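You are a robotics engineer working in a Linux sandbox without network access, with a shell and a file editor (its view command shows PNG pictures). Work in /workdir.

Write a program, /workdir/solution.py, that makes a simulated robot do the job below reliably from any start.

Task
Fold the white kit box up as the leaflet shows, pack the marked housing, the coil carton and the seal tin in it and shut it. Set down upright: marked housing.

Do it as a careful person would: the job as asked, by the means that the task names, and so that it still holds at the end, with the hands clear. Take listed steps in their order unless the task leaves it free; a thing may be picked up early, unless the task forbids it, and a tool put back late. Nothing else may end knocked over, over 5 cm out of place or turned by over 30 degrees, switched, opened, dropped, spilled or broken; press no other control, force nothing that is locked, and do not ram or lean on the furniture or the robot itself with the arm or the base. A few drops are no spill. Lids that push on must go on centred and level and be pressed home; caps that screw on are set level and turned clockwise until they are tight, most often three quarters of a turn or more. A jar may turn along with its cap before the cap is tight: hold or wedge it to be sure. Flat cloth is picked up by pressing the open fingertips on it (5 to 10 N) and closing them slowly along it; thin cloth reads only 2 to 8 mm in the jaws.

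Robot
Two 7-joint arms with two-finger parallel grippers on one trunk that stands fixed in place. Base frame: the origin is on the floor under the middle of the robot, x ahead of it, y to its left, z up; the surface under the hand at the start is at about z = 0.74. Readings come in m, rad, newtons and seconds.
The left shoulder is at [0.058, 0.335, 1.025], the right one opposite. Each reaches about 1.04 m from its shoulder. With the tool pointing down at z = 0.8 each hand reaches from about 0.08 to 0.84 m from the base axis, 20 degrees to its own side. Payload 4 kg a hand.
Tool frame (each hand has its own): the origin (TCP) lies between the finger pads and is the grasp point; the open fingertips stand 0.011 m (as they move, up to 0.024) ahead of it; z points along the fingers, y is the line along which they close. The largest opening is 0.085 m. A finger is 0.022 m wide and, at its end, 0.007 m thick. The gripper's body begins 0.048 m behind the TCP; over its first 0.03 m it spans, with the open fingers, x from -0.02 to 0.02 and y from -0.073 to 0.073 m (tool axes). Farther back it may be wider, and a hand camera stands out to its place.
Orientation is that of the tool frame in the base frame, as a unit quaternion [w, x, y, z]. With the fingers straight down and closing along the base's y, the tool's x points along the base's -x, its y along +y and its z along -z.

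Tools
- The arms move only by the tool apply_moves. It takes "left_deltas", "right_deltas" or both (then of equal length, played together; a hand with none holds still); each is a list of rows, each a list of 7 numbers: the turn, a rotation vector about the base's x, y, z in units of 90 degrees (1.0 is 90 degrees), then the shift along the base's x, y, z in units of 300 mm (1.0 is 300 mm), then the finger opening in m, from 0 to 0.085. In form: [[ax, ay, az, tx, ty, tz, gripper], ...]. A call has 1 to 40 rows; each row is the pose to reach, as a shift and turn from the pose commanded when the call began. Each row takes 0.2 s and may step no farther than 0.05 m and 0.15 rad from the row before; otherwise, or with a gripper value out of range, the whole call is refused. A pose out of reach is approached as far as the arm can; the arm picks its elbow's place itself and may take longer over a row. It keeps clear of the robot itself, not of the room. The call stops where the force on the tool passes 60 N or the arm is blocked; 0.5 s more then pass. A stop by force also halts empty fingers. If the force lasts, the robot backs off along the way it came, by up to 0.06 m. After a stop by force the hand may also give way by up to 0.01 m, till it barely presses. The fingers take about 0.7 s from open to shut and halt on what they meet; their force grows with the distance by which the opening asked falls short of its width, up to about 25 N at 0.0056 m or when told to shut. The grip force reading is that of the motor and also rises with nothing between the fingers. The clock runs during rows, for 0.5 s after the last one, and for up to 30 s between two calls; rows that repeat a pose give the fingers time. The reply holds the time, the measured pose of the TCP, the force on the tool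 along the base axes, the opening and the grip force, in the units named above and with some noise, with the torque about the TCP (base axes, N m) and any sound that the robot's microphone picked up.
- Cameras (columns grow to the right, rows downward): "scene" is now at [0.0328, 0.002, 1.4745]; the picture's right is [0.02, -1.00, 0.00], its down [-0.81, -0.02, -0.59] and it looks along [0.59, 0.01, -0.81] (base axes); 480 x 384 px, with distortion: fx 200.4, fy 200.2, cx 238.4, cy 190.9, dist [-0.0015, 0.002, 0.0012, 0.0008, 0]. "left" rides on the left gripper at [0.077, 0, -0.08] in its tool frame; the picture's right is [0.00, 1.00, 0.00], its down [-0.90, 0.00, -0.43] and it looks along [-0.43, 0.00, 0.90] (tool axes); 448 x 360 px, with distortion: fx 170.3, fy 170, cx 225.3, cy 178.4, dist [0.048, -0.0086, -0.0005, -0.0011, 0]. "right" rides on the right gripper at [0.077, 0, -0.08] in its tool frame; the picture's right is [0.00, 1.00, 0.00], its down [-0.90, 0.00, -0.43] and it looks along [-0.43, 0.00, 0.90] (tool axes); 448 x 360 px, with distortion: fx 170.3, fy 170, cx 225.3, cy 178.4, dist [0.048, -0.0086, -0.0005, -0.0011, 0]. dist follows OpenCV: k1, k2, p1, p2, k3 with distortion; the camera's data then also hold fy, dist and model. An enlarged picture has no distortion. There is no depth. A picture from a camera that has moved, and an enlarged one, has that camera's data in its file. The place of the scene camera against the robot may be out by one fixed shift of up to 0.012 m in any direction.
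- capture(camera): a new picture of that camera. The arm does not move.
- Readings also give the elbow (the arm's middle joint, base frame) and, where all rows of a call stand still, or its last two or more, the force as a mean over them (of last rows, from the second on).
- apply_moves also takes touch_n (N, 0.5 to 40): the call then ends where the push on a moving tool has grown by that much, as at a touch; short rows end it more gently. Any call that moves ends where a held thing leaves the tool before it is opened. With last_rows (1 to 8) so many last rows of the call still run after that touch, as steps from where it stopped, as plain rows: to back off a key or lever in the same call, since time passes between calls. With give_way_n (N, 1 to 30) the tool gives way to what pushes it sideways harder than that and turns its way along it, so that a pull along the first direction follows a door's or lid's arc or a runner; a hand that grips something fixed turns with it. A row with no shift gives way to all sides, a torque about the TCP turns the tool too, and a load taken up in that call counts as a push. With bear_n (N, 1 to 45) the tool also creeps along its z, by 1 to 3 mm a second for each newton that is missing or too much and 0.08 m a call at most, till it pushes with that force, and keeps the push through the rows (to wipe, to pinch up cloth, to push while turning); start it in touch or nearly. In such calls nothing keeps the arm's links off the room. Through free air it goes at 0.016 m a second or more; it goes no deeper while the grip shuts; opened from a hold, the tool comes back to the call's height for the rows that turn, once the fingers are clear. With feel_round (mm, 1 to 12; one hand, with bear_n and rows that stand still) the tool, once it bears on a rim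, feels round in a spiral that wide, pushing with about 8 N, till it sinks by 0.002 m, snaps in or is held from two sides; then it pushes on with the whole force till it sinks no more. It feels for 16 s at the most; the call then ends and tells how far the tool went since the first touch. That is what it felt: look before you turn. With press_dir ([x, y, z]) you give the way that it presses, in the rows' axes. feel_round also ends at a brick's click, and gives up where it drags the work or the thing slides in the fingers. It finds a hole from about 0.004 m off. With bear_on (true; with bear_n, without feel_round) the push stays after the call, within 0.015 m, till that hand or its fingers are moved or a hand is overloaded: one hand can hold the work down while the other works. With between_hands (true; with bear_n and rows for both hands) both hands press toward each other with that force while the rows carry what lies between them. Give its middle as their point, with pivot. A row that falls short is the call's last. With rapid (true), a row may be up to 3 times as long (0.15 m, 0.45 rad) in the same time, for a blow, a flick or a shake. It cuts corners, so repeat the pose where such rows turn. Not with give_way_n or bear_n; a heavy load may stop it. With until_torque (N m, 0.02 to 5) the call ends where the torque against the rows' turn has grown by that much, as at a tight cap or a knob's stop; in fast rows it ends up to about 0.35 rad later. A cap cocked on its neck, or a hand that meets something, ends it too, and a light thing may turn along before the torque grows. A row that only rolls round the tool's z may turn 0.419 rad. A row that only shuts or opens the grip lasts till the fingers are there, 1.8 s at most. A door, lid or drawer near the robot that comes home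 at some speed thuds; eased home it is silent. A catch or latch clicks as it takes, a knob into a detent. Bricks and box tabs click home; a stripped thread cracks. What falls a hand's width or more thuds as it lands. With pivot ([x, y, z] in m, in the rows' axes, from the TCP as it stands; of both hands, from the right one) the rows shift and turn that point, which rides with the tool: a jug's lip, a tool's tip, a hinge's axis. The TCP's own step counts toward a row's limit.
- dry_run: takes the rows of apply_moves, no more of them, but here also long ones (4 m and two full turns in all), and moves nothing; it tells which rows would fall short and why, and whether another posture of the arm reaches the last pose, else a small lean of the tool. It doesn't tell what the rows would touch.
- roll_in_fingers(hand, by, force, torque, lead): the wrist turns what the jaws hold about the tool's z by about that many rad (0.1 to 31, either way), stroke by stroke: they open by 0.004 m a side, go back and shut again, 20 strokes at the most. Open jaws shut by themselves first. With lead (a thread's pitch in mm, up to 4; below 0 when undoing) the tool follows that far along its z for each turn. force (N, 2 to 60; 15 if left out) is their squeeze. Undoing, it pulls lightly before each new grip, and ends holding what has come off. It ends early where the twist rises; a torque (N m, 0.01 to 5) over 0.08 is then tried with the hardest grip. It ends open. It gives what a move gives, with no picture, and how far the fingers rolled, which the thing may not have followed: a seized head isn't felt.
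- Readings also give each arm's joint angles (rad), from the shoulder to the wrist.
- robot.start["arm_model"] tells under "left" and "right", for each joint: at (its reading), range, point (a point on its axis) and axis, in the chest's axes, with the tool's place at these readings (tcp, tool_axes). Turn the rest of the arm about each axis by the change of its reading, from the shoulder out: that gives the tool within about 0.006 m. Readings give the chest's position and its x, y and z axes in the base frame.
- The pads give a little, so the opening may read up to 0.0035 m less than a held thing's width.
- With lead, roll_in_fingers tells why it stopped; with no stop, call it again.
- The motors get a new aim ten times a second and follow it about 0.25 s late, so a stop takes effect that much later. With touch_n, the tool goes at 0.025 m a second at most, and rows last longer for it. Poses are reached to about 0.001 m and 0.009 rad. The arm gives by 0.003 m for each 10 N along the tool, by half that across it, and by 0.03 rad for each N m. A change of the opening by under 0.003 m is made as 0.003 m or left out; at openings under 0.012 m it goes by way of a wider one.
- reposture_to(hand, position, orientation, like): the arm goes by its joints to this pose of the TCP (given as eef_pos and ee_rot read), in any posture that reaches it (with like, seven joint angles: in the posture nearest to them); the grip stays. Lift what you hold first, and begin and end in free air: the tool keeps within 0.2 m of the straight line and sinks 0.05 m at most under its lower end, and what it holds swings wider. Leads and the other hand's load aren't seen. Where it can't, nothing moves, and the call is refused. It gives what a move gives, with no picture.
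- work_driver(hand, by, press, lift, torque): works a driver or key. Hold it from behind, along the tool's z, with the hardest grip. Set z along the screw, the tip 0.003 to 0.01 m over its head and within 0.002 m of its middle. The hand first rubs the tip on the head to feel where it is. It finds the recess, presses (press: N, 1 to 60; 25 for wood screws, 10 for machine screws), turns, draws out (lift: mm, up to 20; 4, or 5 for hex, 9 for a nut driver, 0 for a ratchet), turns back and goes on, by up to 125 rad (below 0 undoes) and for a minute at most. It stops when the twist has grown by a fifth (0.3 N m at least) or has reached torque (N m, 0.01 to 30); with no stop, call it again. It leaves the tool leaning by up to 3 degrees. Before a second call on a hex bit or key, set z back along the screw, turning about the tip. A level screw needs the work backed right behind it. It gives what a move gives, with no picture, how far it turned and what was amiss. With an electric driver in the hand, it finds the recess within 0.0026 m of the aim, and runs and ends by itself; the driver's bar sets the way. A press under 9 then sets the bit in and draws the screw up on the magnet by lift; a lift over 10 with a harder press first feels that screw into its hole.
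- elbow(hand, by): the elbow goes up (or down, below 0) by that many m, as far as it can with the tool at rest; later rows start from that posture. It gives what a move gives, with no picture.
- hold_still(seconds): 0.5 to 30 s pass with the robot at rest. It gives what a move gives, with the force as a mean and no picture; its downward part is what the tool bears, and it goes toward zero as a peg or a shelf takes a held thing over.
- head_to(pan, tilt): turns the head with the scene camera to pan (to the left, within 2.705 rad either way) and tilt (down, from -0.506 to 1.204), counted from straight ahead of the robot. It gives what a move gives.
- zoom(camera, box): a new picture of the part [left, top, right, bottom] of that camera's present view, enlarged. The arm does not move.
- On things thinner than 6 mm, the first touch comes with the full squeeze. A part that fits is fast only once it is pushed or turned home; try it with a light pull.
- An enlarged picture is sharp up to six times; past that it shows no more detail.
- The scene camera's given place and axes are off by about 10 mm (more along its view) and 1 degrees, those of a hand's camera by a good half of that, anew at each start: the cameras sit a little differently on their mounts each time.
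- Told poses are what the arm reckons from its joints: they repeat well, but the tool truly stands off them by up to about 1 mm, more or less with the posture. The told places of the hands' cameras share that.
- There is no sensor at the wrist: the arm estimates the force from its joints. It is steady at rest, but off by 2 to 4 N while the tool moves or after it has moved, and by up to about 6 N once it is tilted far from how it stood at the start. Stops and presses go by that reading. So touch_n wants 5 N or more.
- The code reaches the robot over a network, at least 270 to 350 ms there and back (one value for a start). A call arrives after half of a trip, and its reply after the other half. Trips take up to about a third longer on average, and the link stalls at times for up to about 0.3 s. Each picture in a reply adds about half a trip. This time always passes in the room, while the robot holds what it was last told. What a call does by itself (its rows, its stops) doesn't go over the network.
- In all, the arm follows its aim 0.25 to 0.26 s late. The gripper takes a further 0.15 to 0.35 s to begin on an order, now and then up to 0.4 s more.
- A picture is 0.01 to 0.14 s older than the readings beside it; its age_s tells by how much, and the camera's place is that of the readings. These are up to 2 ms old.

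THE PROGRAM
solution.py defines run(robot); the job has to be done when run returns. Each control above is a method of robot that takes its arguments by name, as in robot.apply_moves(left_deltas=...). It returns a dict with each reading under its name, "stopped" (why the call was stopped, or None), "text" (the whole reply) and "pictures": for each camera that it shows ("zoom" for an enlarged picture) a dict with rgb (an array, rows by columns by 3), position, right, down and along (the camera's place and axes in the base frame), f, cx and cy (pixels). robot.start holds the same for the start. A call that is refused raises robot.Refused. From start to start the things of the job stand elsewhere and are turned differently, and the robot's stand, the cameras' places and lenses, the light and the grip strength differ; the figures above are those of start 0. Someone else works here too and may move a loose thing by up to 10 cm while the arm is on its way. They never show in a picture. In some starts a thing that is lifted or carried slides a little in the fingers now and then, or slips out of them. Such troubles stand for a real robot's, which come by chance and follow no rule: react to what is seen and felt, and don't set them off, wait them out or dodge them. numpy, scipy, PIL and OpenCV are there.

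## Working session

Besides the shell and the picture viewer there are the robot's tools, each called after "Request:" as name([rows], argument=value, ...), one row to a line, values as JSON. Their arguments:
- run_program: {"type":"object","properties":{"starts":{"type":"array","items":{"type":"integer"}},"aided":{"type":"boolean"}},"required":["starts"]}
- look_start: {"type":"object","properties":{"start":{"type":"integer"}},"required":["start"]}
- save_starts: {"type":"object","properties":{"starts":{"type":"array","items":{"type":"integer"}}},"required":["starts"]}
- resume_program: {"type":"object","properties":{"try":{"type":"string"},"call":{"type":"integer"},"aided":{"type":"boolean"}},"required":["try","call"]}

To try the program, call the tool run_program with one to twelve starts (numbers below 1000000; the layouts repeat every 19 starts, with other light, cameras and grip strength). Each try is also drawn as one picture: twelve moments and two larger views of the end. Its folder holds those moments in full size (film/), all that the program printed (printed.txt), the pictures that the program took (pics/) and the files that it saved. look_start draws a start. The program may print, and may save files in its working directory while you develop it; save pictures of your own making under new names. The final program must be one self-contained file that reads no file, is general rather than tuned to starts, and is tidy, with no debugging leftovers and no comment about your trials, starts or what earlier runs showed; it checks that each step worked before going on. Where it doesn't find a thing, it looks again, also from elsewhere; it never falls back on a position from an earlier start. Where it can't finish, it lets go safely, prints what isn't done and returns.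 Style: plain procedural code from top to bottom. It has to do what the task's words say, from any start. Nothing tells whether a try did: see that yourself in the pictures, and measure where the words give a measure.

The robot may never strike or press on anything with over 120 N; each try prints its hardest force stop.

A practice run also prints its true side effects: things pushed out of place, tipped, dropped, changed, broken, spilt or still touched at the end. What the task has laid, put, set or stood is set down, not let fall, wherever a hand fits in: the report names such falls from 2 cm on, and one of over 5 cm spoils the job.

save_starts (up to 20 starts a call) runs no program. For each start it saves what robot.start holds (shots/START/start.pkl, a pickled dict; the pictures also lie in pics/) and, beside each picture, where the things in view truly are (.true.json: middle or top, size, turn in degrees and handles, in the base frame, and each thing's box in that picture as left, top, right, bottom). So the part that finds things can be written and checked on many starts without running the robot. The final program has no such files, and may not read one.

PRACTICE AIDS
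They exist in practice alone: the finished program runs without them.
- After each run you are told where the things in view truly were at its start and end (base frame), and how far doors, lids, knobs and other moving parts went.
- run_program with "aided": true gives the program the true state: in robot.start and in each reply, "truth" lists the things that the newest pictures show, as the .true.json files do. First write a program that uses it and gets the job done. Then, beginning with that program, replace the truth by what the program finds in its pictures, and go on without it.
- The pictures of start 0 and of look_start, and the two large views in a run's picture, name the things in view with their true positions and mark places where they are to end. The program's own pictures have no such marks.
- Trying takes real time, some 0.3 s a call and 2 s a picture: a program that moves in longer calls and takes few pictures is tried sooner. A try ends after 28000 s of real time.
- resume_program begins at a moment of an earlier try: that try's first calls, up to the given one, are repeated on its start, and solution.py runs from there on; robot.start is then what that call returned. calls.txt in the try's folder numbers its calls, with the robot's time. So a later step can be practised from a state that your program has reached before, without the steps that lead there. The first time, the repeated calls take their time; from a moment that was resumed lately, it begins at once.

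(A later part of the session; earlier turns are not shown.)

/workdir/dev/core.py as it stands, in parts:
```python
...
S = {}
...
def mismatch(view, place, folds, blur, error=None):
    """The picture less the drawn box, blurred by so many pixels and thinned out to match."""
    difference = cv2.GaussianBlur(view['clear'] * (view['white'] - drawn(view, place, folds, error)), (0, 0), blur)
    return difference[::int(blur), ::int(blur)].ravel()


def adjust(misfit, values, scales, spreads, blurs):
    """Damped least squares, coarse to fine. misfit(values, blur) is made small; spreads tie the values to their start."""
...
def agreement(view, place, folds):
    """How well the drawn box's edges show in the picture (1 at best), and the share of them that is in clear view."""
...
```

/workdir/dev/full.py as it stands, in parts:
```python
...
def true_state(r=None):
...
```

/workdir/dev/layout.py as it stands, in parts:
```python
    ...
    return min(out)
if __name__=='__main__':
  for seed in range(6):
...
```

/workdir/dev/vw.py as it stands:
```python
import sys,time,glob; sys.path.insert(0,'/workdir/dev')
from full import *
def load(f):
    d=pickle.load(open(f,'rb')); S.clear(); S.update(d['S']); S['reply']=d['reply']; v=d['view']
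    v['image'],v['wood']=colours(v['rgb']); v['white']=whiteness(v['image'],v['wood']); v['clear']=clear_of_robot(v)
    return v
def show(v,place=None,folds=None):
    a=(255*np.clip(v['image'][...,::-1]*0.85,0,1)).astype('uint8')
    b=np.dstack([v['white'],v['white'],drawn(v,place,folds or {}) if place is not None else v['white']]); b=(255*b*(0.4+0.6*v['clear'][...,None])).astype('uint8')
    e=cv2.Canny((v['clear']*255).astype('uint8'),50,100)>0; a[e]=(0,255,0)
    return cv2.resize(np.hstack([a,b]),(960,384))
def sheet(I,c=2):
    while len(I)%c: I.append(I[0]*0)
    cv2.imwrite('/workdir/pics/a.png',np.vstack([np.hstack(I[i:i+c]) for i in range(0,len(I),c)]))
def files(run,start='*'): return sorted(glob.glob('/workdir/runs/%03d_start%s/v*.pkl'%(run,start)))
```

Request:
run_program(starts=[9,14,8,0], aided=true)

```text
start 9: the program ran to its end; ended at 327 s after 136 calls; force stops 0; side effects: none; picture: runs/043_start9/film.png
truly, at the start (base frame, m): white kit box middle [0.458, 0.259, 0.741], turned -13.0 degrees; marked housing middle [0.495, -0.148, 0.756], turned -162.0 degrees; white kit box inside top [0.458, 0.261, 0.743], turned -13.0 degrees; coil carton middle [0.524, -0.039, 0.755], turned 77.0 degrees; seal tin middle [0.377, 0.044, 0.75], turned -128.0 degrees; white kit box inner wall middle [0.428, 0.13, 0.741], turned to 0.0 degrees (shut 90.0, open 0.0); white kit box back wall middle [0.476, 0.341, 0.741], turned to -0.0 degrees (shut 90.0, open 0.0); white kit box wall top middle [0.433, 0.154, 0.741], turned to -0.0 degrees (shut 90.0, open 0.0); white kit box left back ear middle [0.376, 0.363, 0.741], turned to 0.0 degrees (shut 90.0, open 0.0); white kit box left side middle [0.357, 0.282, 0.741], turned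 to 0.0 degrees (shut 90.0, open 0.0); white kit box lid middle [0.494, 0.417, 0.741], turned to -0.0 degrees (shut 90.0, open 0.0); white kit box right front ear middle [0.539, 0.153, 0.741], turned to -0.0 degrees (shut 90.0, open 0.0); white kit box front wall middle [0.439, 0.178, 0.741], turned to -0.0 degrees (shut 90.0, open 0.0); white kit box right back ear middle [0.576, 0.317, 0.741], turned to 0.0 degrees (shut 90.0, open 0.0); white kit box right side middle [0.558, 0.236, 0.741], turned to 0.0 degrees (shut 90.0, open 0.0); white kit box left lid wing middle [0.404, 0.44, 0.741], turned to 0.0 degrees (shut 90.0, open 0.0)
truly, at the end (base frame, m): white kit box middle [0.458, 0.252, 0.741], turned -3.0 degrees; marked housing middle [0.495, -0.148, 0.756], turned -162.0 degrees; white kit box inside top [0.458, 0.253, 0.743], turned -3.0 degrees; coil carton middle [0.524, -0.039, 0.755], turned 77.0 degrees; seal tin middle [0.377, 0.044, 0.75], turned -128.0 degrees; white kit box lid flap middle [0.472, 0.486, 0.742], turned to -0.0 degrees (shut 90.0, open 0.0); white kit box wall top middle [0.453, 0.163, 0.779], turned to 26.6 degrees (shut 90.0, open 0.0); white kit box inner wall middle [0.454, 0.181, 0.793], turned to 70.9 degrees (shut 90.0, open 0.0); white kit box front wall middle [0.454, 0.177, 0.759], turned to 52.5 degrees (shut 90.0, open 0.0); white kit box lid middle [0.468, 0.413, 0.742], turned to -0.2 degrees (shut 90.0, open 0.0); white kit box right front ear middle [0.513, 0.189, 0.767], turned to 87.1 degrees (shut 90.0, open 0.0); white kit box left front ear middle [0.395, 0.195, 0.768], turned to 85.5 degrees (shut 90.0, open 0.0); white kit box right lid wing middle [0.561, 0.41, 0.742], turned to 0.0 degrees (shut 90.0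, open 0.0); white kit box left lid wing middle [0.375, 0.421, 0.742], turned to 0.0 degrees (shut 90.0, open 0.0); white kit box back wall middle [0.463, 0.335, 0.742], turned to 0.1 degrees (shut 90.0, open 0.0); white kit box right side middle [0.543, 0.246, 0.763], turned to 80.6 degrees (shut 90.0, open 0.0)
truly, parts that move: white kit box inner wall turns from 90 (shut) to 0 (open) degrees: 0 at the start, 0 to 124.3 on the way, 70.9 at the end; white kit box back wall turns from 90 (shut) to 0 (open) degrees: -0 at the start, -0 to 0.9 on the way, 0.1 at the end; white kit box wall top turns from 90 (shut) to 0 (open) degrees: -0 at the start, -0 to 54.5 on the way, 26.6 at the end; white kit box left back ear turns from 90 (shut) to 0 (open) degrees: 0 at the start, 0 to 153.7 on the way, 88.2 at the end; white kit box left side turns from 90 (shut) to 0 (open) degrees: 0 at the start, 0 to 132.3 on the way, 78.1 at the end; white kit box lid turns from 90 (shut) to 0 (open) degrees: -0 at the start, -0.3 to -0 on the way, -0.2 at the end; white kit box right front ear turns from 90 (shut) to 0 (open) degrees: -0 at the start, -4 to 153.4 on the way, 87.1 at the end; white kit box front wall turns from 90 (shut) to 0 (open) degrees: -0 at the start, -0 to 93.3 on the way, 52.5 at the end

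start 14: the program ran to its end; ended at 82 s after 34 calls; force stops 0; side effects: none; picture: runs/043_start14/film.png
truly, at the start (base frame, m): white kit box middle [0.363, 0.138, 0.741], turned -11.0 degrees; marked housing middle [0.266, -0.067, 0.756], turned -124.0 degrees; white kit box inside top [0.364, 0.14, 0.743], turned -11.0 degrees; coil carton middle [0.356, -0.143, 0.755], turned -89.0 degrees; seal tin middle [0.5, -0.079, 0.75], turned -103.0 degrees; white kit box right back ear middle [0.48, 0.199, 0.741], turned to 0.0 degrees (shut 90.0, open 0.0); white kit box right lid wing middle [0.486, 0.281, 0.741], turned to 0.0 degrees (shut 90.0, open 0.0); white kit box right side middle [0.464, 0.118, 0.741], turned to 0.0 degrees (shut 90.0, open 0.0); leaflet middle [0.711, 0.123, 0.873], turned -98.0 degrees; white kit box back wall middle [0.379, 0.22, 0.741], turned to -0.0 degrees (shut 90.0, open 0.0); white kit box lid middle [0.394, 0.296, 0.741], turned to -0.0 degrees (shut 90.0, open 0.0); white kit box right front ear middle [0.448, 0.035, 0.741], turned to -0.0 degrees (shut 90.0, open 0.0); white kit box lid flap middle [0.409, 0.369, 0.741], turned to 0.0 degrees (shut 90.0, open 0.0); white kit box front wall middle [0.347, 0.056, 0.741], turned to -0.0 degrees (shut 90.0, open 0.0); white kit box wall top middle [0.342, 0.032, 0.741], turned to -0.0 degrees (shut 90.0, open 0.0); white kit box left back ear middle [0.278, 0.239, 0.741], turned to 0.0 degrees (shut 90.0, open 0.0)
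truly, at the end (base frame, m): white kit box middle [0.418, 0.136, 0.741], turned -1.0 degrees; marked housing middle [0.266, -0.067, 0.756], turned -124.0 degrees; white kit box inside top [0.418, 0.138, 0.743], turned -1.0 degrees; coil carton middle [0.356, -0.143, 0.755], turned -89.0 degrees; seal tin middle [0.5, -0.079, 0.75], turned -103.0 degrees; red air hose middle [0.41, -0.435, 0.743]; white kit box lid flap middle [0.422, 0.371, 0.742], turned to 0.0 degrees (shut 90.0, open 0.0); red plug middle [0.291, -0.405, 0.747], turned -90.0 degrees; red plug middle [0.291, -0.465, 0.747], turned -90.0 degrees; white kit box lid middle [0.421, 0.298, 0.742], turned to -0.0 degrees (shut 90.0, open 0.0); white kit box left lid wing middle [0.328, 0.302, 0.742], turned to 0.0 degrees (shut 90.0, open 0.0); yellow plug middle [0.291, -0.525, 0.747], turned -90.0 degrees; white kit box right lid wing middle [0.514, 0.299, 0.742], turned to -0.0 degrees (shut 90.0, open 0.0); white kit box back wall middle [0.419, 0.22, 0.742], turned to 0.0 degrees (shut 90.0, open 0.0); white kit box left back ear middle [0.317, 0.221, 0.742], turned to 1.2 degrees (shut 90.0, open 0.0); white kit box right back ear middle [0.522, 0.217, 0.742], turned to 0.0 degrees (shut 90.0, open 0.0)
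truly, parts that move: white kit box right back ear turns from 90 (shut) to 0 (open) degrees: 0 at the start, 0 to 0 on the way, 0 at the end; white kit box right lid wing turns from 90 (shut) to 0 (open) degrees: 0 at the start, 0 to 0 on the way, -0 at the end; white kit box right side turns from 90 (shut) to 0 (open) degrees: 0 at the start, 0 to 0 on the way, 0 at the end; white kit box back wall turns from 90 (shut) to 0 (open) degrees: -0 at the start, -0 to -0 on the way, 0 at the end; white kit box lid turns from 90 (shut) to 0 (open) degrees: -0 at the start, -0 to -0 on the way, -0 at the end; white kit box right front ear turns from 90 (shut) to 0 (open) degrees: -0 at the start, -0 to -0 on the way, 0 at the end; white kit box lid flap turns from 90 (shut) to 0 (open) degrees: 0 at the start, 0 to 0 on the way, 0 at the end; white kit box front wall turns from 90 (shut) to 0 (open) degrees: -0 at the start, -0 to 0.2 on the way, 0.2 at the end

start 8: the program ran to its end; ended at 601 s after 249 calls; force stops 0; side effects: none; picture: runs/043_start8/film.png
truly, at the start (base frame, m): white kit box middle [0.376, 0.166, 0.741], turned 175.0 degrees; marked housing middle [0.296, -0.182, 0.756], turned -79.0 degrees; white kit box inside top [0.376, 0.164, 0.743], turned 175.0 degrees; coil carton middle [0.518, -0.124, 0.755], turned -56.0 degrees; seal tin middle [0.439, -0.143, 0.75], turned -28.0 degrees; leaflet middle [0.696, 0.18, 0.873], turned -103.0 degrees; white kit box left side middle [0.479, 0.158, 0.741], turned to 0.0 degrees (shut 90.0, open 0.0); white kit box left front ear middle [0.486, 0.243, 0.741], turned to -0.0 degrees (shut 90.0, open 0.0); white kit box left back ear middle [0.472, 0.075, 0.741], turned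 to 0.0 degrees (shut 90.0, open 0.0); white kit box front wall middle [0.383, 0.249, 0.741], turned to -0.0 degrees (shut 90.0, open 0.0); white kit box lid flap middle [0.357, -0.068, 0.741], turned to 0.0 degrees (shut 90.0, open 0.0); white kit box wall top middle [0.385, 0.274, 0.741], turned to -0.0 degrees (shut 90.0, open 0.0); white kit box inner wall middle [0.387, 0.298, 0.741], turned to 0.0 degrees (shut 90.0, open 0.0); white kit box left lid wing middle [0.455, -0.005, 0.741], turned to 0.0 degrees (shut 90.0, open 0.0); white kit box back wall middle [0.369, 0.083, 0.741], turned to -0.0 degrees (shut 90.0, open 0.0); white kit box lid middle [0.363, 0.005, 0.741], turned to -0.0 degrees (shut 90.0, open 0.0)
truly, at the end (base frame, m): white kit box middle [0.387, 0.138, 0.741], turned -2.0 degrees; marked housing middle [0.252, -0.156, 0.756], turned -76.0 degrees; white kit box inside top [0.387, 0.14, 0.743], turned -2.0 degrees; coil carton middle [0.518, -0.124, 0.755], turned -56.0 degrees; seal tin middle [0.439, -0.143, 0.75], turned -28.0 degrees; red air hose middle [0.41, -0.385, 0.743]; red plug middle [0.291, -0.355, 0.747], turned -90.0 degrees; red plug middle [0.291, -0.415, 0.747], turned -90.0 degrees; yellow plug middle [0.291, -0.475, 0.747], turned -90.0 degrees; white kit box back wall middle [0.389, 0.201, 0.763], turned to 87.3 degrees (shut 90.0, open 0.0); white kit box left back ear middle [0.332, 0.198, 0.763], turned to 89.4 degrees (shut 90.0, open 0.0); white kit box lid middle [0.388, 0.145, 0.781], turned to 96.0 degrees (shut 90.0, open 0.0); white kit box right lid wing middle [0.463, 0.141, 0.765], turned to 96.8 degrees (shut 90.0, open 0.0); white kit box left lid wing middle [0.312, 0.146, 0.765], turned to 96.2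 degrees (shut 90.0, open 0.0); white kit box right side middle [0.469, 0.136, 0.763], turned to 89.8 degrees (shut 90.0, open 0.0); white kit box left side middle [0.306, 0.141, 0.763], turned to 89.8 degrees (shut 90.0, open 0.0)
truly, parts that move: white kit box left side turns from 90 (shut) to 0 (open) degrees: 0 at the start, 0 to 134.4 on the way, 89.8 at the end; white kit box left front ear turns from 90 (shut) to 0 (open) degrees: -0 at the start, -0.6 to 152.1 on the way, 89.5 at the end; white kit box left back ear turns from 90 (shut) to 0 (open) degrees: 0 at the start, -0.5 to 153.9 on the way, 89.4 at the end; white kit box front wall turns from 90 (shut) to 0 (open) degrees: -0 at the start, -0 to 91.5 on the way, 89.3 at the end; white kit box lid flap turns from 90 (shut) to 0 (open) degrees: 0 at the start, 0 to 106.9 on the way, 83.5 at the end; white kit box wall top turns from 90 (shut) to 0 (open) degrees: -0 at the start, -0 to 92.9 on the way, 91 at the end; white kit box inner wall turns from 90 (shut) to 0 (open) degrees: 0 at the start, 0 to 122.3 on the way, 88.1 at the end; white kit box left lid wing turns from 90 (shut) to 0 (open) degrees: 0 at the start, 0 to 163.9 on the way, 96.2 at the end

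start 0: the program ran to its end; ended at 238 s after 86 calls; force stops 0; side effects: none; picture: runs/043_start0/film.png
truly, at the start (base frame, m): white kit box middle [0.553, 0.071, 0.741], turned -147.0 degrees; marked housing middle [0.404, 0.014, 0.756], turned -137.0 degrees; white kit box inside top [0.553, 0.069, 0.743], turned -147.0 degrees; coil carton middle [0.516, -0.14, 0.755], turned 95.0 degrees; seal tin middle [0.767, -0.172, 0.75], turned -65.0 degrees; white kit box inner wall middle [0.481, 0.182, 0.741], turned to 0.0 degrees (shut 90.0, open 0.0); white kit box wall top middle [0.494, 0.161, 0.741], turned to -0.0 degrees (shut 90.0, open 0.0); white kit box front wall middle [0.507, 0.141, 0.741], turned to -0.0 degrees (shut 90.0, open 0.0); white kit box left front ear middle [0.593, 0.198, 0.741], turned to -0.0 degrees (shut 90.0, open 0.0); white kit box right front ear middle [0.42, 0.086, 0.741], turned to -0.0 degrees (shut 90.0, open 0.0); white kit box right back ear middle [0.511, -0.055, 0.741], turned to 0.0 degrees (shut 90.0, open 0.0); white kit box left side middle [0.639, 0.127, 0.741], turned to 0.0 degrees (shut 90.0, open 0.0); white kit box right lid wing middle [0.563, -0.117, 0.741], turned to 0.0 degrees (shut 90.0, open 0.0); white kit box right side middle [0.466, 0.015, 0.741], turned to 0.0 degrees (shut 90.0, open 0.0); red plug middle [0.441, -0.355, 0.747], turned -90.0 degrees; white kit box back wall middle [0.598, 0.001, 0.741], turned to -0.0 degrees (shut 90.0, open 0.0)
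truly, at the end (base frame, m): white kit box middle [0.529, 0.192, 0.742], turned 0.0 degrees; marked housing middle [0.404, 0.013, 0.756], turned -137.0 degrees; white kit box inside top [0.529, 0.194, 0.743], turned 0.0 degrees; coil carton middle [0.516, -0.14, 0.755], turned 95.0 degrees; seal tin middle [0.767, -0.172, 0.75], turned -65.0 degrees; white kit box left lid wing middle [0.436, 0.356, 0.742], turned to 0.1 degrees (shut 90.0, open 0.0); white kit box lid flap middle [0.528, 0.427, 0.741], turned to 0.0 degrees (shut 90.0, open 0.0); white kit box lid middle [0.528, 0.353, 0.742], turned to -0.0 degrees (shut 90.0, open 0.0); red air hose middle [0.56, -0.385, 0.743]; white kit box left back ear middle [0.426, 0.274, 0.742], turned to 0.6 degrees (shut 90.0, open 0.0); white kit box right front ear middle [0.632, 0.107, 0.742], turned to 0.3 degrees (shut 90.0, open 0.0); leaflet middle [0.901, 0.133, 0.873], turned -83.0 degrees; white kit box back wall middle [0.529, 0.275, 0.742], turned to -0.0 degrees (shut 90.0, open 0.0); white kit box inner wall middle [0.529, 0.059, 0.742], turned to -0.0 degrees (shut 90.0, open 0.0); white kit box right lid wing middle [0.621, 0.356, 0.742], turned to 0.0 degrees (shut 90.0, open 0.0); white kit box wall top middle [0.529, 0.084, 0.742], turned to 0.0 degrees (shut 90.0, open 0.0)
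truly, parts that move: white kit box inner wall turns from 90 (shut) to 0 (open) degrees: 0 at the start, 0 to 0 on the way, -0 at the end; white kit box wall top turns from 90 (shut) to 0 (open) degrees: -0 at the start, -0 to 0.1 on the way, 0 at the end; white kit box front wall turns from 90 (shut) to 0 (open) degrees: -0 at the start, -0 to 0.2 on the way, 0.2 at the end; white kit box left front ear turns from 90 (shut) to 0 (open) degrees: -0 at the start, -0 to 1.2 on the way, 1.1 at the end; white kit box right front ear turns from 90 (shut) to 0 (open) degrees: -0 at the start, -0 to 0.3 on the way, 0.3 at the end; white kit box right back ear turns from 90 (shut) to 0 (open) degrees: 0 at the start, 0 to 0.7 on the way, 0.6 at the end; white kit box left side turns from 90 (shut) to 0 (open) degrees: 0 at the start, 0 to 0 on the way, -0 at the end; white kit box right lid wing turns from 90 (shut) to 0 (open) degrees: 0 at the start, 0 to 0 on the way, 0 at the end
```

```bash
cd /workdir; for s in 14 0; do echo == $s; cut -c1-200 runs/043_start$s/log.txt; done; echo == 9;  sed -n '/^roll_over/,$p' runs/043_start9/log.txt | sed -E 's/LBe=[0-9]+ RBe=[0-9]+ //' | cut -c1-170; echo == 8; sed -n '/^roll_over/,/^raise_wings/p' runs/043_start8/log.txt | sed -E 's/LBe=[0-9]+ RBe=[0-9]+ //' | cut -c1-170
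```

```text
== 14
get_ready
lay_out
plan [362.1 140.4 -11.2] [384.3 146.  -11.2 420.  140.    0. ] 740.0
plan [416.  138.8  -1.1] [408.  145.   -1.1 415.  140.    0. ] 740.385817182232
ERR  File "solution.py", line 622, in lay_out
    calibrate({'left': [(-70, 100, 170, 10), (-50, -60, 90, 10), (50, 20, 170, 165)],
    ~~~~~~~~~^^^^^^^^^^^^^^^^^^^^^^^^^^^^^^^^^^^^^^^^^^^^^^^^^^^^^^^^^^^^^^^^^^^^^^^^
               'right': [(-60, -110, 140, -10), (-50, -70, 60, -10), (0, -80, 120, -90), (40, -110, 120, -170)]})
               ^^^^^^^^^^^^^^^^^^^^^^^^^^^^^^^^^^^^^^^^^^^^^^^^^^^^^^^^^^^^^^^^^^^^^^^^^^^^^^^^^^^^^^^^^^^^^^^^^^
  File "solution.py", line 494, in calibrate
    raise Snag('the pictures of the blank do not agree')
<run_path>.Snag: the pictures of the blank do not agree

end t81 cpu 14
== 0
get_ready
lay_out
plan [ 551.9   71.7 -146.3] [ 521.2  266.6 -146.3  530.   180.     0. ] 740.0
plan [ 568.2  179.3 -137. ] [ 499.9  276.6 -137.   530.   180.     0. ] 739.9858171534217
plan [ 534.1  231.2 -111.7] [ 502.5  243.5 -111.7  530.   180.     0. ] 739.885953174805
plan [491.9 214.6 -88.4] [484.  238.6 -88.4 530.  180.    0. ] 740.0858948585543
plan [476.6 208.  -68. ] [487.6 221.3 -68.  530.  180.    0. ] 740.0858171770034
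plan [489.9 183.9 -43.9] [499.3 204.  -43.9 490.  215.    0. ] 740.0858754815538
plan [481.  184.6 -19.5] [472.3 222.9 -19.5 490.  215.    0. ] 739.9858754635186
plan [488.5 211.1  -4.2] [500.3 205.1  -4.2 530.  180.    0. ] 739.7857977466364
plan [527.1 189.2   0.9] [534.8 190.    0.9 530.  180.    0. ] 739.9857977466364
item_views
marked housing [395.2   8.6]
coil carton [ 515.5 -136.4]
seal tin [ 771.8 -167.8]
   KEY right hand out of reach, approached as far as the arm can row 11 (row 11: joint 4 at its end (1 is at the shoulder); short by 0.008 m and 0.035 rad)
   KEY right hand out of reach, approached as far as the arm can row 1 (row 1: joint 4 at its end (1 is at the shoulder); short by 0.009 m and 0.0 rad)
ERR solution.py", line 987, in steps
    checkpoint(f.__name__); log(f.__name__); f()
                                             ~^^
  File "solution.py", line 995, in item_views
    park()
    ~~~~^^
  File "solution.py", line 185, in park
    move(**{hand: way_back(hand, (vec(*PARK[hand]), down(40 * SIDE[hand]), 85), 110) for hand in hands})
    ~~~~^^^^^^^^^^^^^^^^^^^^^^^^^^^^^^^^^^^^^^^^^^^^^^^^^^^^^^^^^^^^^^^^^^^^^^^^^^^^^^^^^^^^^^^^^^^^^^^^
  File "solution.py", line 159, in move
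    raise Snag(stop or 'the %s hand does not reach' % short[0])
<run_path>.Snag: the right hand does not reach

end t238 cpu 17
== 9
roll_over
  roll t294 Ls=75 Rs=74 LFe=89 RFe=89 F=88 T=12 I=44 B=1 off -1.5,0.5,-0.3 | L 1,44,4 F-1,0,29 g0 R -1,-76,43 F1,-4,1 g60
  narrow t298 Ls=75 Rs=74 LFe=88 RFe=88 F=78 T=15 I=58 B=1 off -1.5,0.5,-0.3 | L 1,44,4 F-1,0,29 g0 R -42,-69,49 F2,-3,2 g43
  upright t300 Ls=75 Rs=74 LFe=102 RFe=102 F=93 T=15 I=51 B=1 off -1.7,0.5,-0.4 | L 1,44,4 F-1,0,29 g0 R -46,-48,49 F-1,-4,2 g42
  down 33 t302 Ls=76 Rs=76 LFe=101 RFe=100 F=93 T=15 I=65 B=1 off -1.5,0.5,-0.3 | L 1,44,4 F-1,0,29 g0 R -46,-44,48 F0,-4,8 g41
  down 29 t304 Ls=77 Rs=77 LFe=100 RFe=100 F=92 T=12 I=78 B=1 off -1.5,0.5,-0.3 | L 1,44,4 F-0,1,28 g0 R -46,-43,47 F-4,-4,19 g37
  down 24 t306 Ls=79 Rs=79 LFe=98 RFe=98 F=92 T=8 I=89 B=1 off -1.5,0.5,-0.3 | L 1,44,4 F-0,1,28 g0 R -46,-42,45 F-5,-4,25 g39
  down 17 t308 Ls=80 Rs=80 LFe=97 RFe=97 F=92 T=10 I=95 B=1 off -1.5,0.5,-0.3 | L 1,44,4 F0,1,28 g0 R -46,-46,44 F-6,-8,36 g29
  down 12 t310 Ls=82 Rs=82 LFe=94 RFe=93 F=91 T=8 I=107 B=1 off -1.3,0.5,-0.3 | L 1,44,4 F0,1,27 g0 R -46,-50,43 F-8,-12,44 g22
   STOP stopped in row 1 (right hand): the held thing left the tool; the comma
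  down 9 t314 Ls=86 Rs=86 LFe=90 RFe=90 F=90 T=37 I=124 off -0.8,0.9,-0.4 | L 2,45,4 F-1,0,33 g0 R -43,-54,27 F-5,-4,25 g15
  pinch t316 Ls=87 Rs=87 LFe=90 RFe=90 F=91 T=54 I=124 off -0.8,0.9,-0.4 | L 2,45,4 F-1,0,32 g0 R -43,-57,24 F-5,-8,23 g9
  open t321 Ls=78 Rs=81 LFe=86 RFe=87 F=53 T=27 I=71 off -0.6,1.0,0.2 | L 2,45,4 F-2,-0,33 g0 R -45,-58,75 F1,1,0 g30
  look v37 moved 0.6 q0.59 s1.00 err -1.5,1.3,0.1 F=55(52) T=36(27) I=67(71)
ERR ", line 1000, in run
    steps(get_ready, lay_out, item_views, raise_sides, turn_back_ears_in, turn_front_ears_in, raise_front, roll_over, raise_wings, raise_flap, shut_lid)
    ~~~~~^^^^^^^^^^^^^^^^^^^^^^^^^^^^^^^^^^^^^^^^^^^^^^^^^^^^^^^^^^^^^^^^^^^^^^^^^^^^^^^^^^^^^^^^^^^^^^^^^^^^^^^^^^^^^^^^^^^^^^^^^^^^^^^^^^^^^^^^^^^^^^^
  File "solution.py", line 987, in steps
    checkpoint(f.__name__); log(f.__name__); f()
                                             ~^^
  File "solution.py", line 823, in roll_over
    raise Snag('the tabs do not click home')
<run_path>.Snag: the tabs do not click home

end t327 cpu 18
== 8
roll_over
  roll t378 Ls=76 Rs=76 LFe=89 RFe=89 F=88 T=10 I=44 off -1.6,1.4,-0.8 | L 2,43,5 F1,1,28 g0 R -0,-76,42 F-1,-1,-0 g61
  narrow t381 Ls=76 Rs=76 LFe=88 RFe=89 F=76 T=14 I=60 off -1.6,1.4,-0.8 | L 2,43,5 F1,1,28 g0 R -44,-68,49 F-0,-1,1 g43
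  upright t383 Ls=76 Rs=76 LFe=95 RFe=95 F=92 T=14 I=55 off -1.6,1.4,-0.8 | L 2,43,5 F2,1,28 g0 R -45,-48,49 F-2,-1,-0 g42
  down 33 t385 Ls=77 Rs=77 LFe=93 RFe=93 F=91 T=14 I=76 off -1.6,1.4,-0.8 | L 2,43,5 F2,1,28 g0 R -45,-45,44 F-4,-2,5 g40
  down 29 t387 Ls=78 Rs=78 LFe=92 RFe=92 F=91 T=12 I=89 off -1.6,1.4,-0.8 | L 2,43,5 F2,1,28 g0 R -45,-43,42 F-4,-1,14 g38
  down 24 t389 Ls=80 Rs=80 LFe=91 RFe=91 F=91 T=15 I=101 off -1.6,1.4,-0.8 | L 2,43,5 F2,1,28 g0 R -44,-45,38 F-8,-2,21 g33
  down 17 t391 Ls=82 Rs=82 LFe=91 RFe=91 F=91 T=20 I=109 off -1.4,1.4,-0.8 | L 2,43,5 F2,1,28 g0 R -45,-47,32 F-7,-1,25 g27
  down 12 t393 Ls=84 Rs=84 LFe=90 RFe=90 F=89 T=30 I=115 off -1.4,1.4,-0.8 | L 2,43,5 F2,1,28 g0 R -44,-50,27 F-5,-1,23 g23
  down 9 t395 Ls=87 Rs=87 LFe=90 RFe=90 F=91 T=52 I=122 off -1.4,1.4,-0.8 | L 2,43,5 F2,1,28 g0 R -44,-56,17 F-2,1,12 g11
  pinch t397 Ls=87 Rs=87 LFe=90 RFe=90 F=91 T=59 I=121 off -1.4,1.4,-0.8 | L 2,43,5 F2,1,28 g0 R -44,-56,15 F-2,-1,11 g9
  drag t400 Ls=88 Rs=88 LFe=90 RFe=90 F=91 T=60 I=119 off -1.4,1.6,-0.8 | L 2,43,5 F2,1,28 g0 R -44,-57,11 F-5,-6,34 g9
  top 44 t404 Ls=88 Rs=88 LFe=90 RFe=90 F=90 T=71 I=109 off -1.2,2.0,-0.8 | L 52,-59,50 F-1,-2,14 g0 R -43,-56,9 F-4,-6,30 g9
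   KEY heard click, click
  top 38 t405 Ls=89 Rs=89 LFe=90 RFe=90 F=90 T=82 I=99 off -1.0,2.0,-0.8 | L 52,-59,48 F-2,1,24 g0 R -43,-56,7 F-4,-5,29 g9
  top 32 t407 Ls=89 Rs=89 LFe=90 RFe=90 F=90 T=87 I=94 off -0.8,2.0,-0.8 | L 52,-59,48 F-4,3,38 g0 R -43,-56,6 F-3,-5,25 g10
  open t411 Ls=89 Rs=89 LFe=90 RFe=90 F=90 T=92 I=89 off -0.5,0.8,-0.2 | L 52,-59,47 F-2,-1,35 g0 R -45,-58,75 F-2,-0,-2 g30
  look v43 moved 1.5 q0.78 s1.00 err -1.8,1.2,-0.7 F=91(89) T=79(92) I=94(87)
raise_wings
```

```bash
cd /workdir && cat > dev/w4.py <<'E'
import sys; sys.path.insert(0,'/workdir/dev')
from vw import *
f=files(43,14); I=[]
for fn in f[-8:]:
    v=load(fn); print(fn[-8:],v['name'],np.round(v['wood'],2)*100, 'q %.2f s %.2f'%agreement(v,S['place'],{}))
    I.append(show(v,S['place']))
sheet(I)
E
python3 dev/w4.py
```

```text
v007.pkl left [54. 45. 34.] q 0.82 s 0.77
v008.pkl left [56. 46. 36.] q 0.48 s 0.79
v009.pkl left [51. 42. 33.] q 0.72 s 0.80
v010.pkl right [53. 43. 33.] q 0.04 s 0.72
v011.pkl right [59. 49. 40.] q 0.03 s 0.86
v012.pkl right [50. 42. 32.] q -0.12 s 0.82
v013.pkl right [50. 41. 32.] q 0.24 s 0.72
v014.pkl scene [54. 44. 33.] q 0.90 s 1.00
```

View /workdir/pics/a.png

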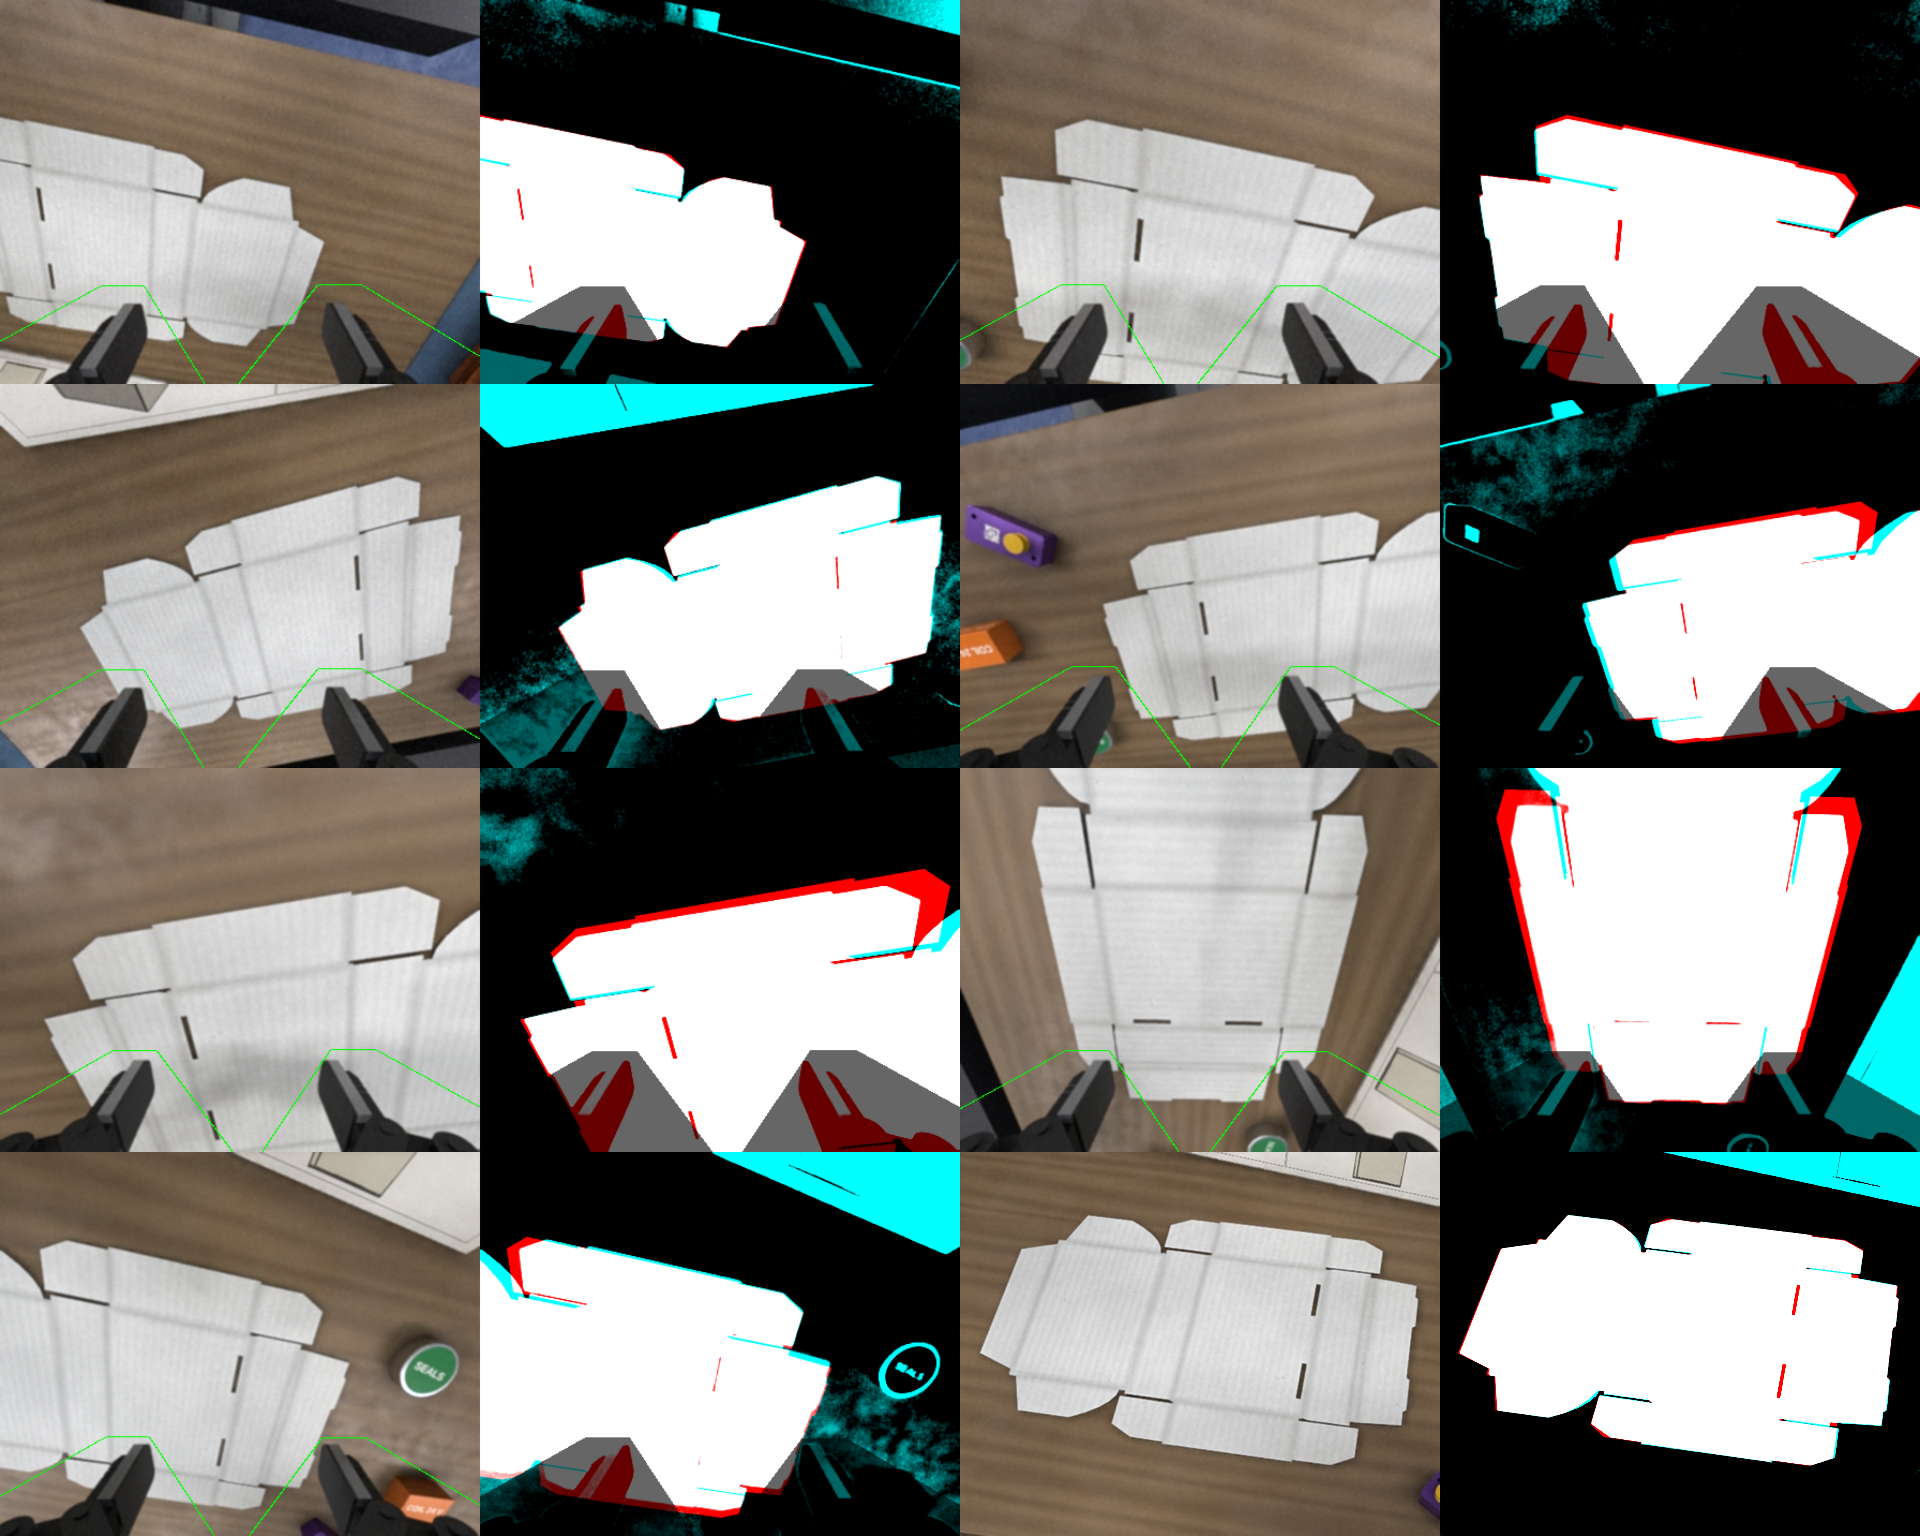

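```bash
cd /workdir && cat > dev/w5.py <<'E'
import sys; sys.path.insert(0,'/workdir/dev')
from vw import *
def calib(run,st,show_=False):
    f=files(run,st); V=[]
    names=[pickle.load(open(x,'rb'))['view']['name'] for x in f]
    i=names.index('right')
    V=[load(x) for x in f[i-3:i+5]]
    p,fo,T=true_state()
    names=['left','right','scene']
    def errors(values): return dict(zip(names, values[3:].reshape(-1, 7)))
    def misfit(values, blur): return np.concatenate([mismatch(view, values[:3], {}, blur, errors(values)[view['name']]) for view in V])
    values = adjust(misfit, np.r_[S['place'], np.zeros(21)], [0.7, 0.7, 0.4] + [0.7, 0.7, 1.5, 0.1, 0.1, 0.2, 0.4] * 3,
                    [100, 100, 10] + [6, 6, 8, 0.6, 0.6, 0.6, 1] * 2 + [12, 12, 25, 1.2, 1.2, 1.2, 2], (20, 8, 3, 1.5))
    S['error'].update(errors(values))
    print(run,st,'err',values[:3]-p,'q',' '.join('%.2f'%agreement(v,values[:3],{})[0] for v in V), values[3:10],values[10:17],values[17:])
    if show_: sheet([show(v,values[:3]) for v in V])
if __name__=='__main__':
    for r,s in ((43,9),(43,8),(43,0),(42,15),(42,14)): calib(r,s)
    calib(43,14,True)
E
python3 dev/w5.py
```

```text
43 9 err [-0.4 -1.2 -0.2] q 0.82 0.88 0.84 0.83 0.86 0.87 0.80 0.92 [ 1.4  0.2  1.8 -0.4  0.   0.4  2.1] [-3.2 -0.2 -2.6 -0.5 -0.4  0.3  2.1] [10.9 -0.5 -5.7  0.3 -0.   0.8  1.6]
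43 8 err [ 0.6 -1.8  0.4] q 0.83 0.85 0.77 0.79 0.79 0.79 0.73 0.95 [ 0.8  2.  -9.   0.4  0.  -0.   0.5] [-0.6  0.5 -1.7 -0.7  0.3  0.2  3.1] [ 5.4 -0.1 19.8  0.6 -0.6 -1.   3.8]
43 0 err [ 0.4 -1.5  0.5] q 0.80 0.77 0.77 0.87 0.85 0.86 0.77 0.91 [-7.8  1.5  1.9  0.3  0.2 -0.4  1.1] [-1.9 -0.7  0.7  0.6  0.6 -0.3  1.4] [-1.  -0.2  5.3 -0.7 -0.7  0.4  1.4]
42 15 err [ 0.9  0.5 -0. ] q 0.93 0.91 0.91 0.78 0.77 0.77 0.76 0.95 [ 0.7  3.5 -2.2 -0.2 -0.3 -0.4  0.1] [-11.    8.7  -6.7   0.3   0.6  -0.    2.4] [-10.   -0.1   2.6  -0.3  -0.3  -0.6   2.2]
42 14 err [ 1.  -1.9  0.7] q 0.83 0.81 0.59 0.81 0.81 0.74 0.67 0.93 [-0.3  2.1 -1.7  0.7  0.4 -0.1  0.4] [ -1.5   2.7 -16.2  -0.    1.   -0.5   3.7] [ 1.2 -7.6 -1.4 -0.3 -0.1 -0.8  2. ]
43 14 err [ 0.5 -1.7  0.4] q 0.82 0.79 0.55 0.79 0.79 0.76 0.69 0.90 [ 0.1  2.6  0.6  0.8  0.3 -0.2 -0.8] [ -0.1   2.5 -14.8  -0.1   0.6  -0.5   2.8] [-5.4 -2.   5.6  0.1  0.4 -0.8  1.1]
```

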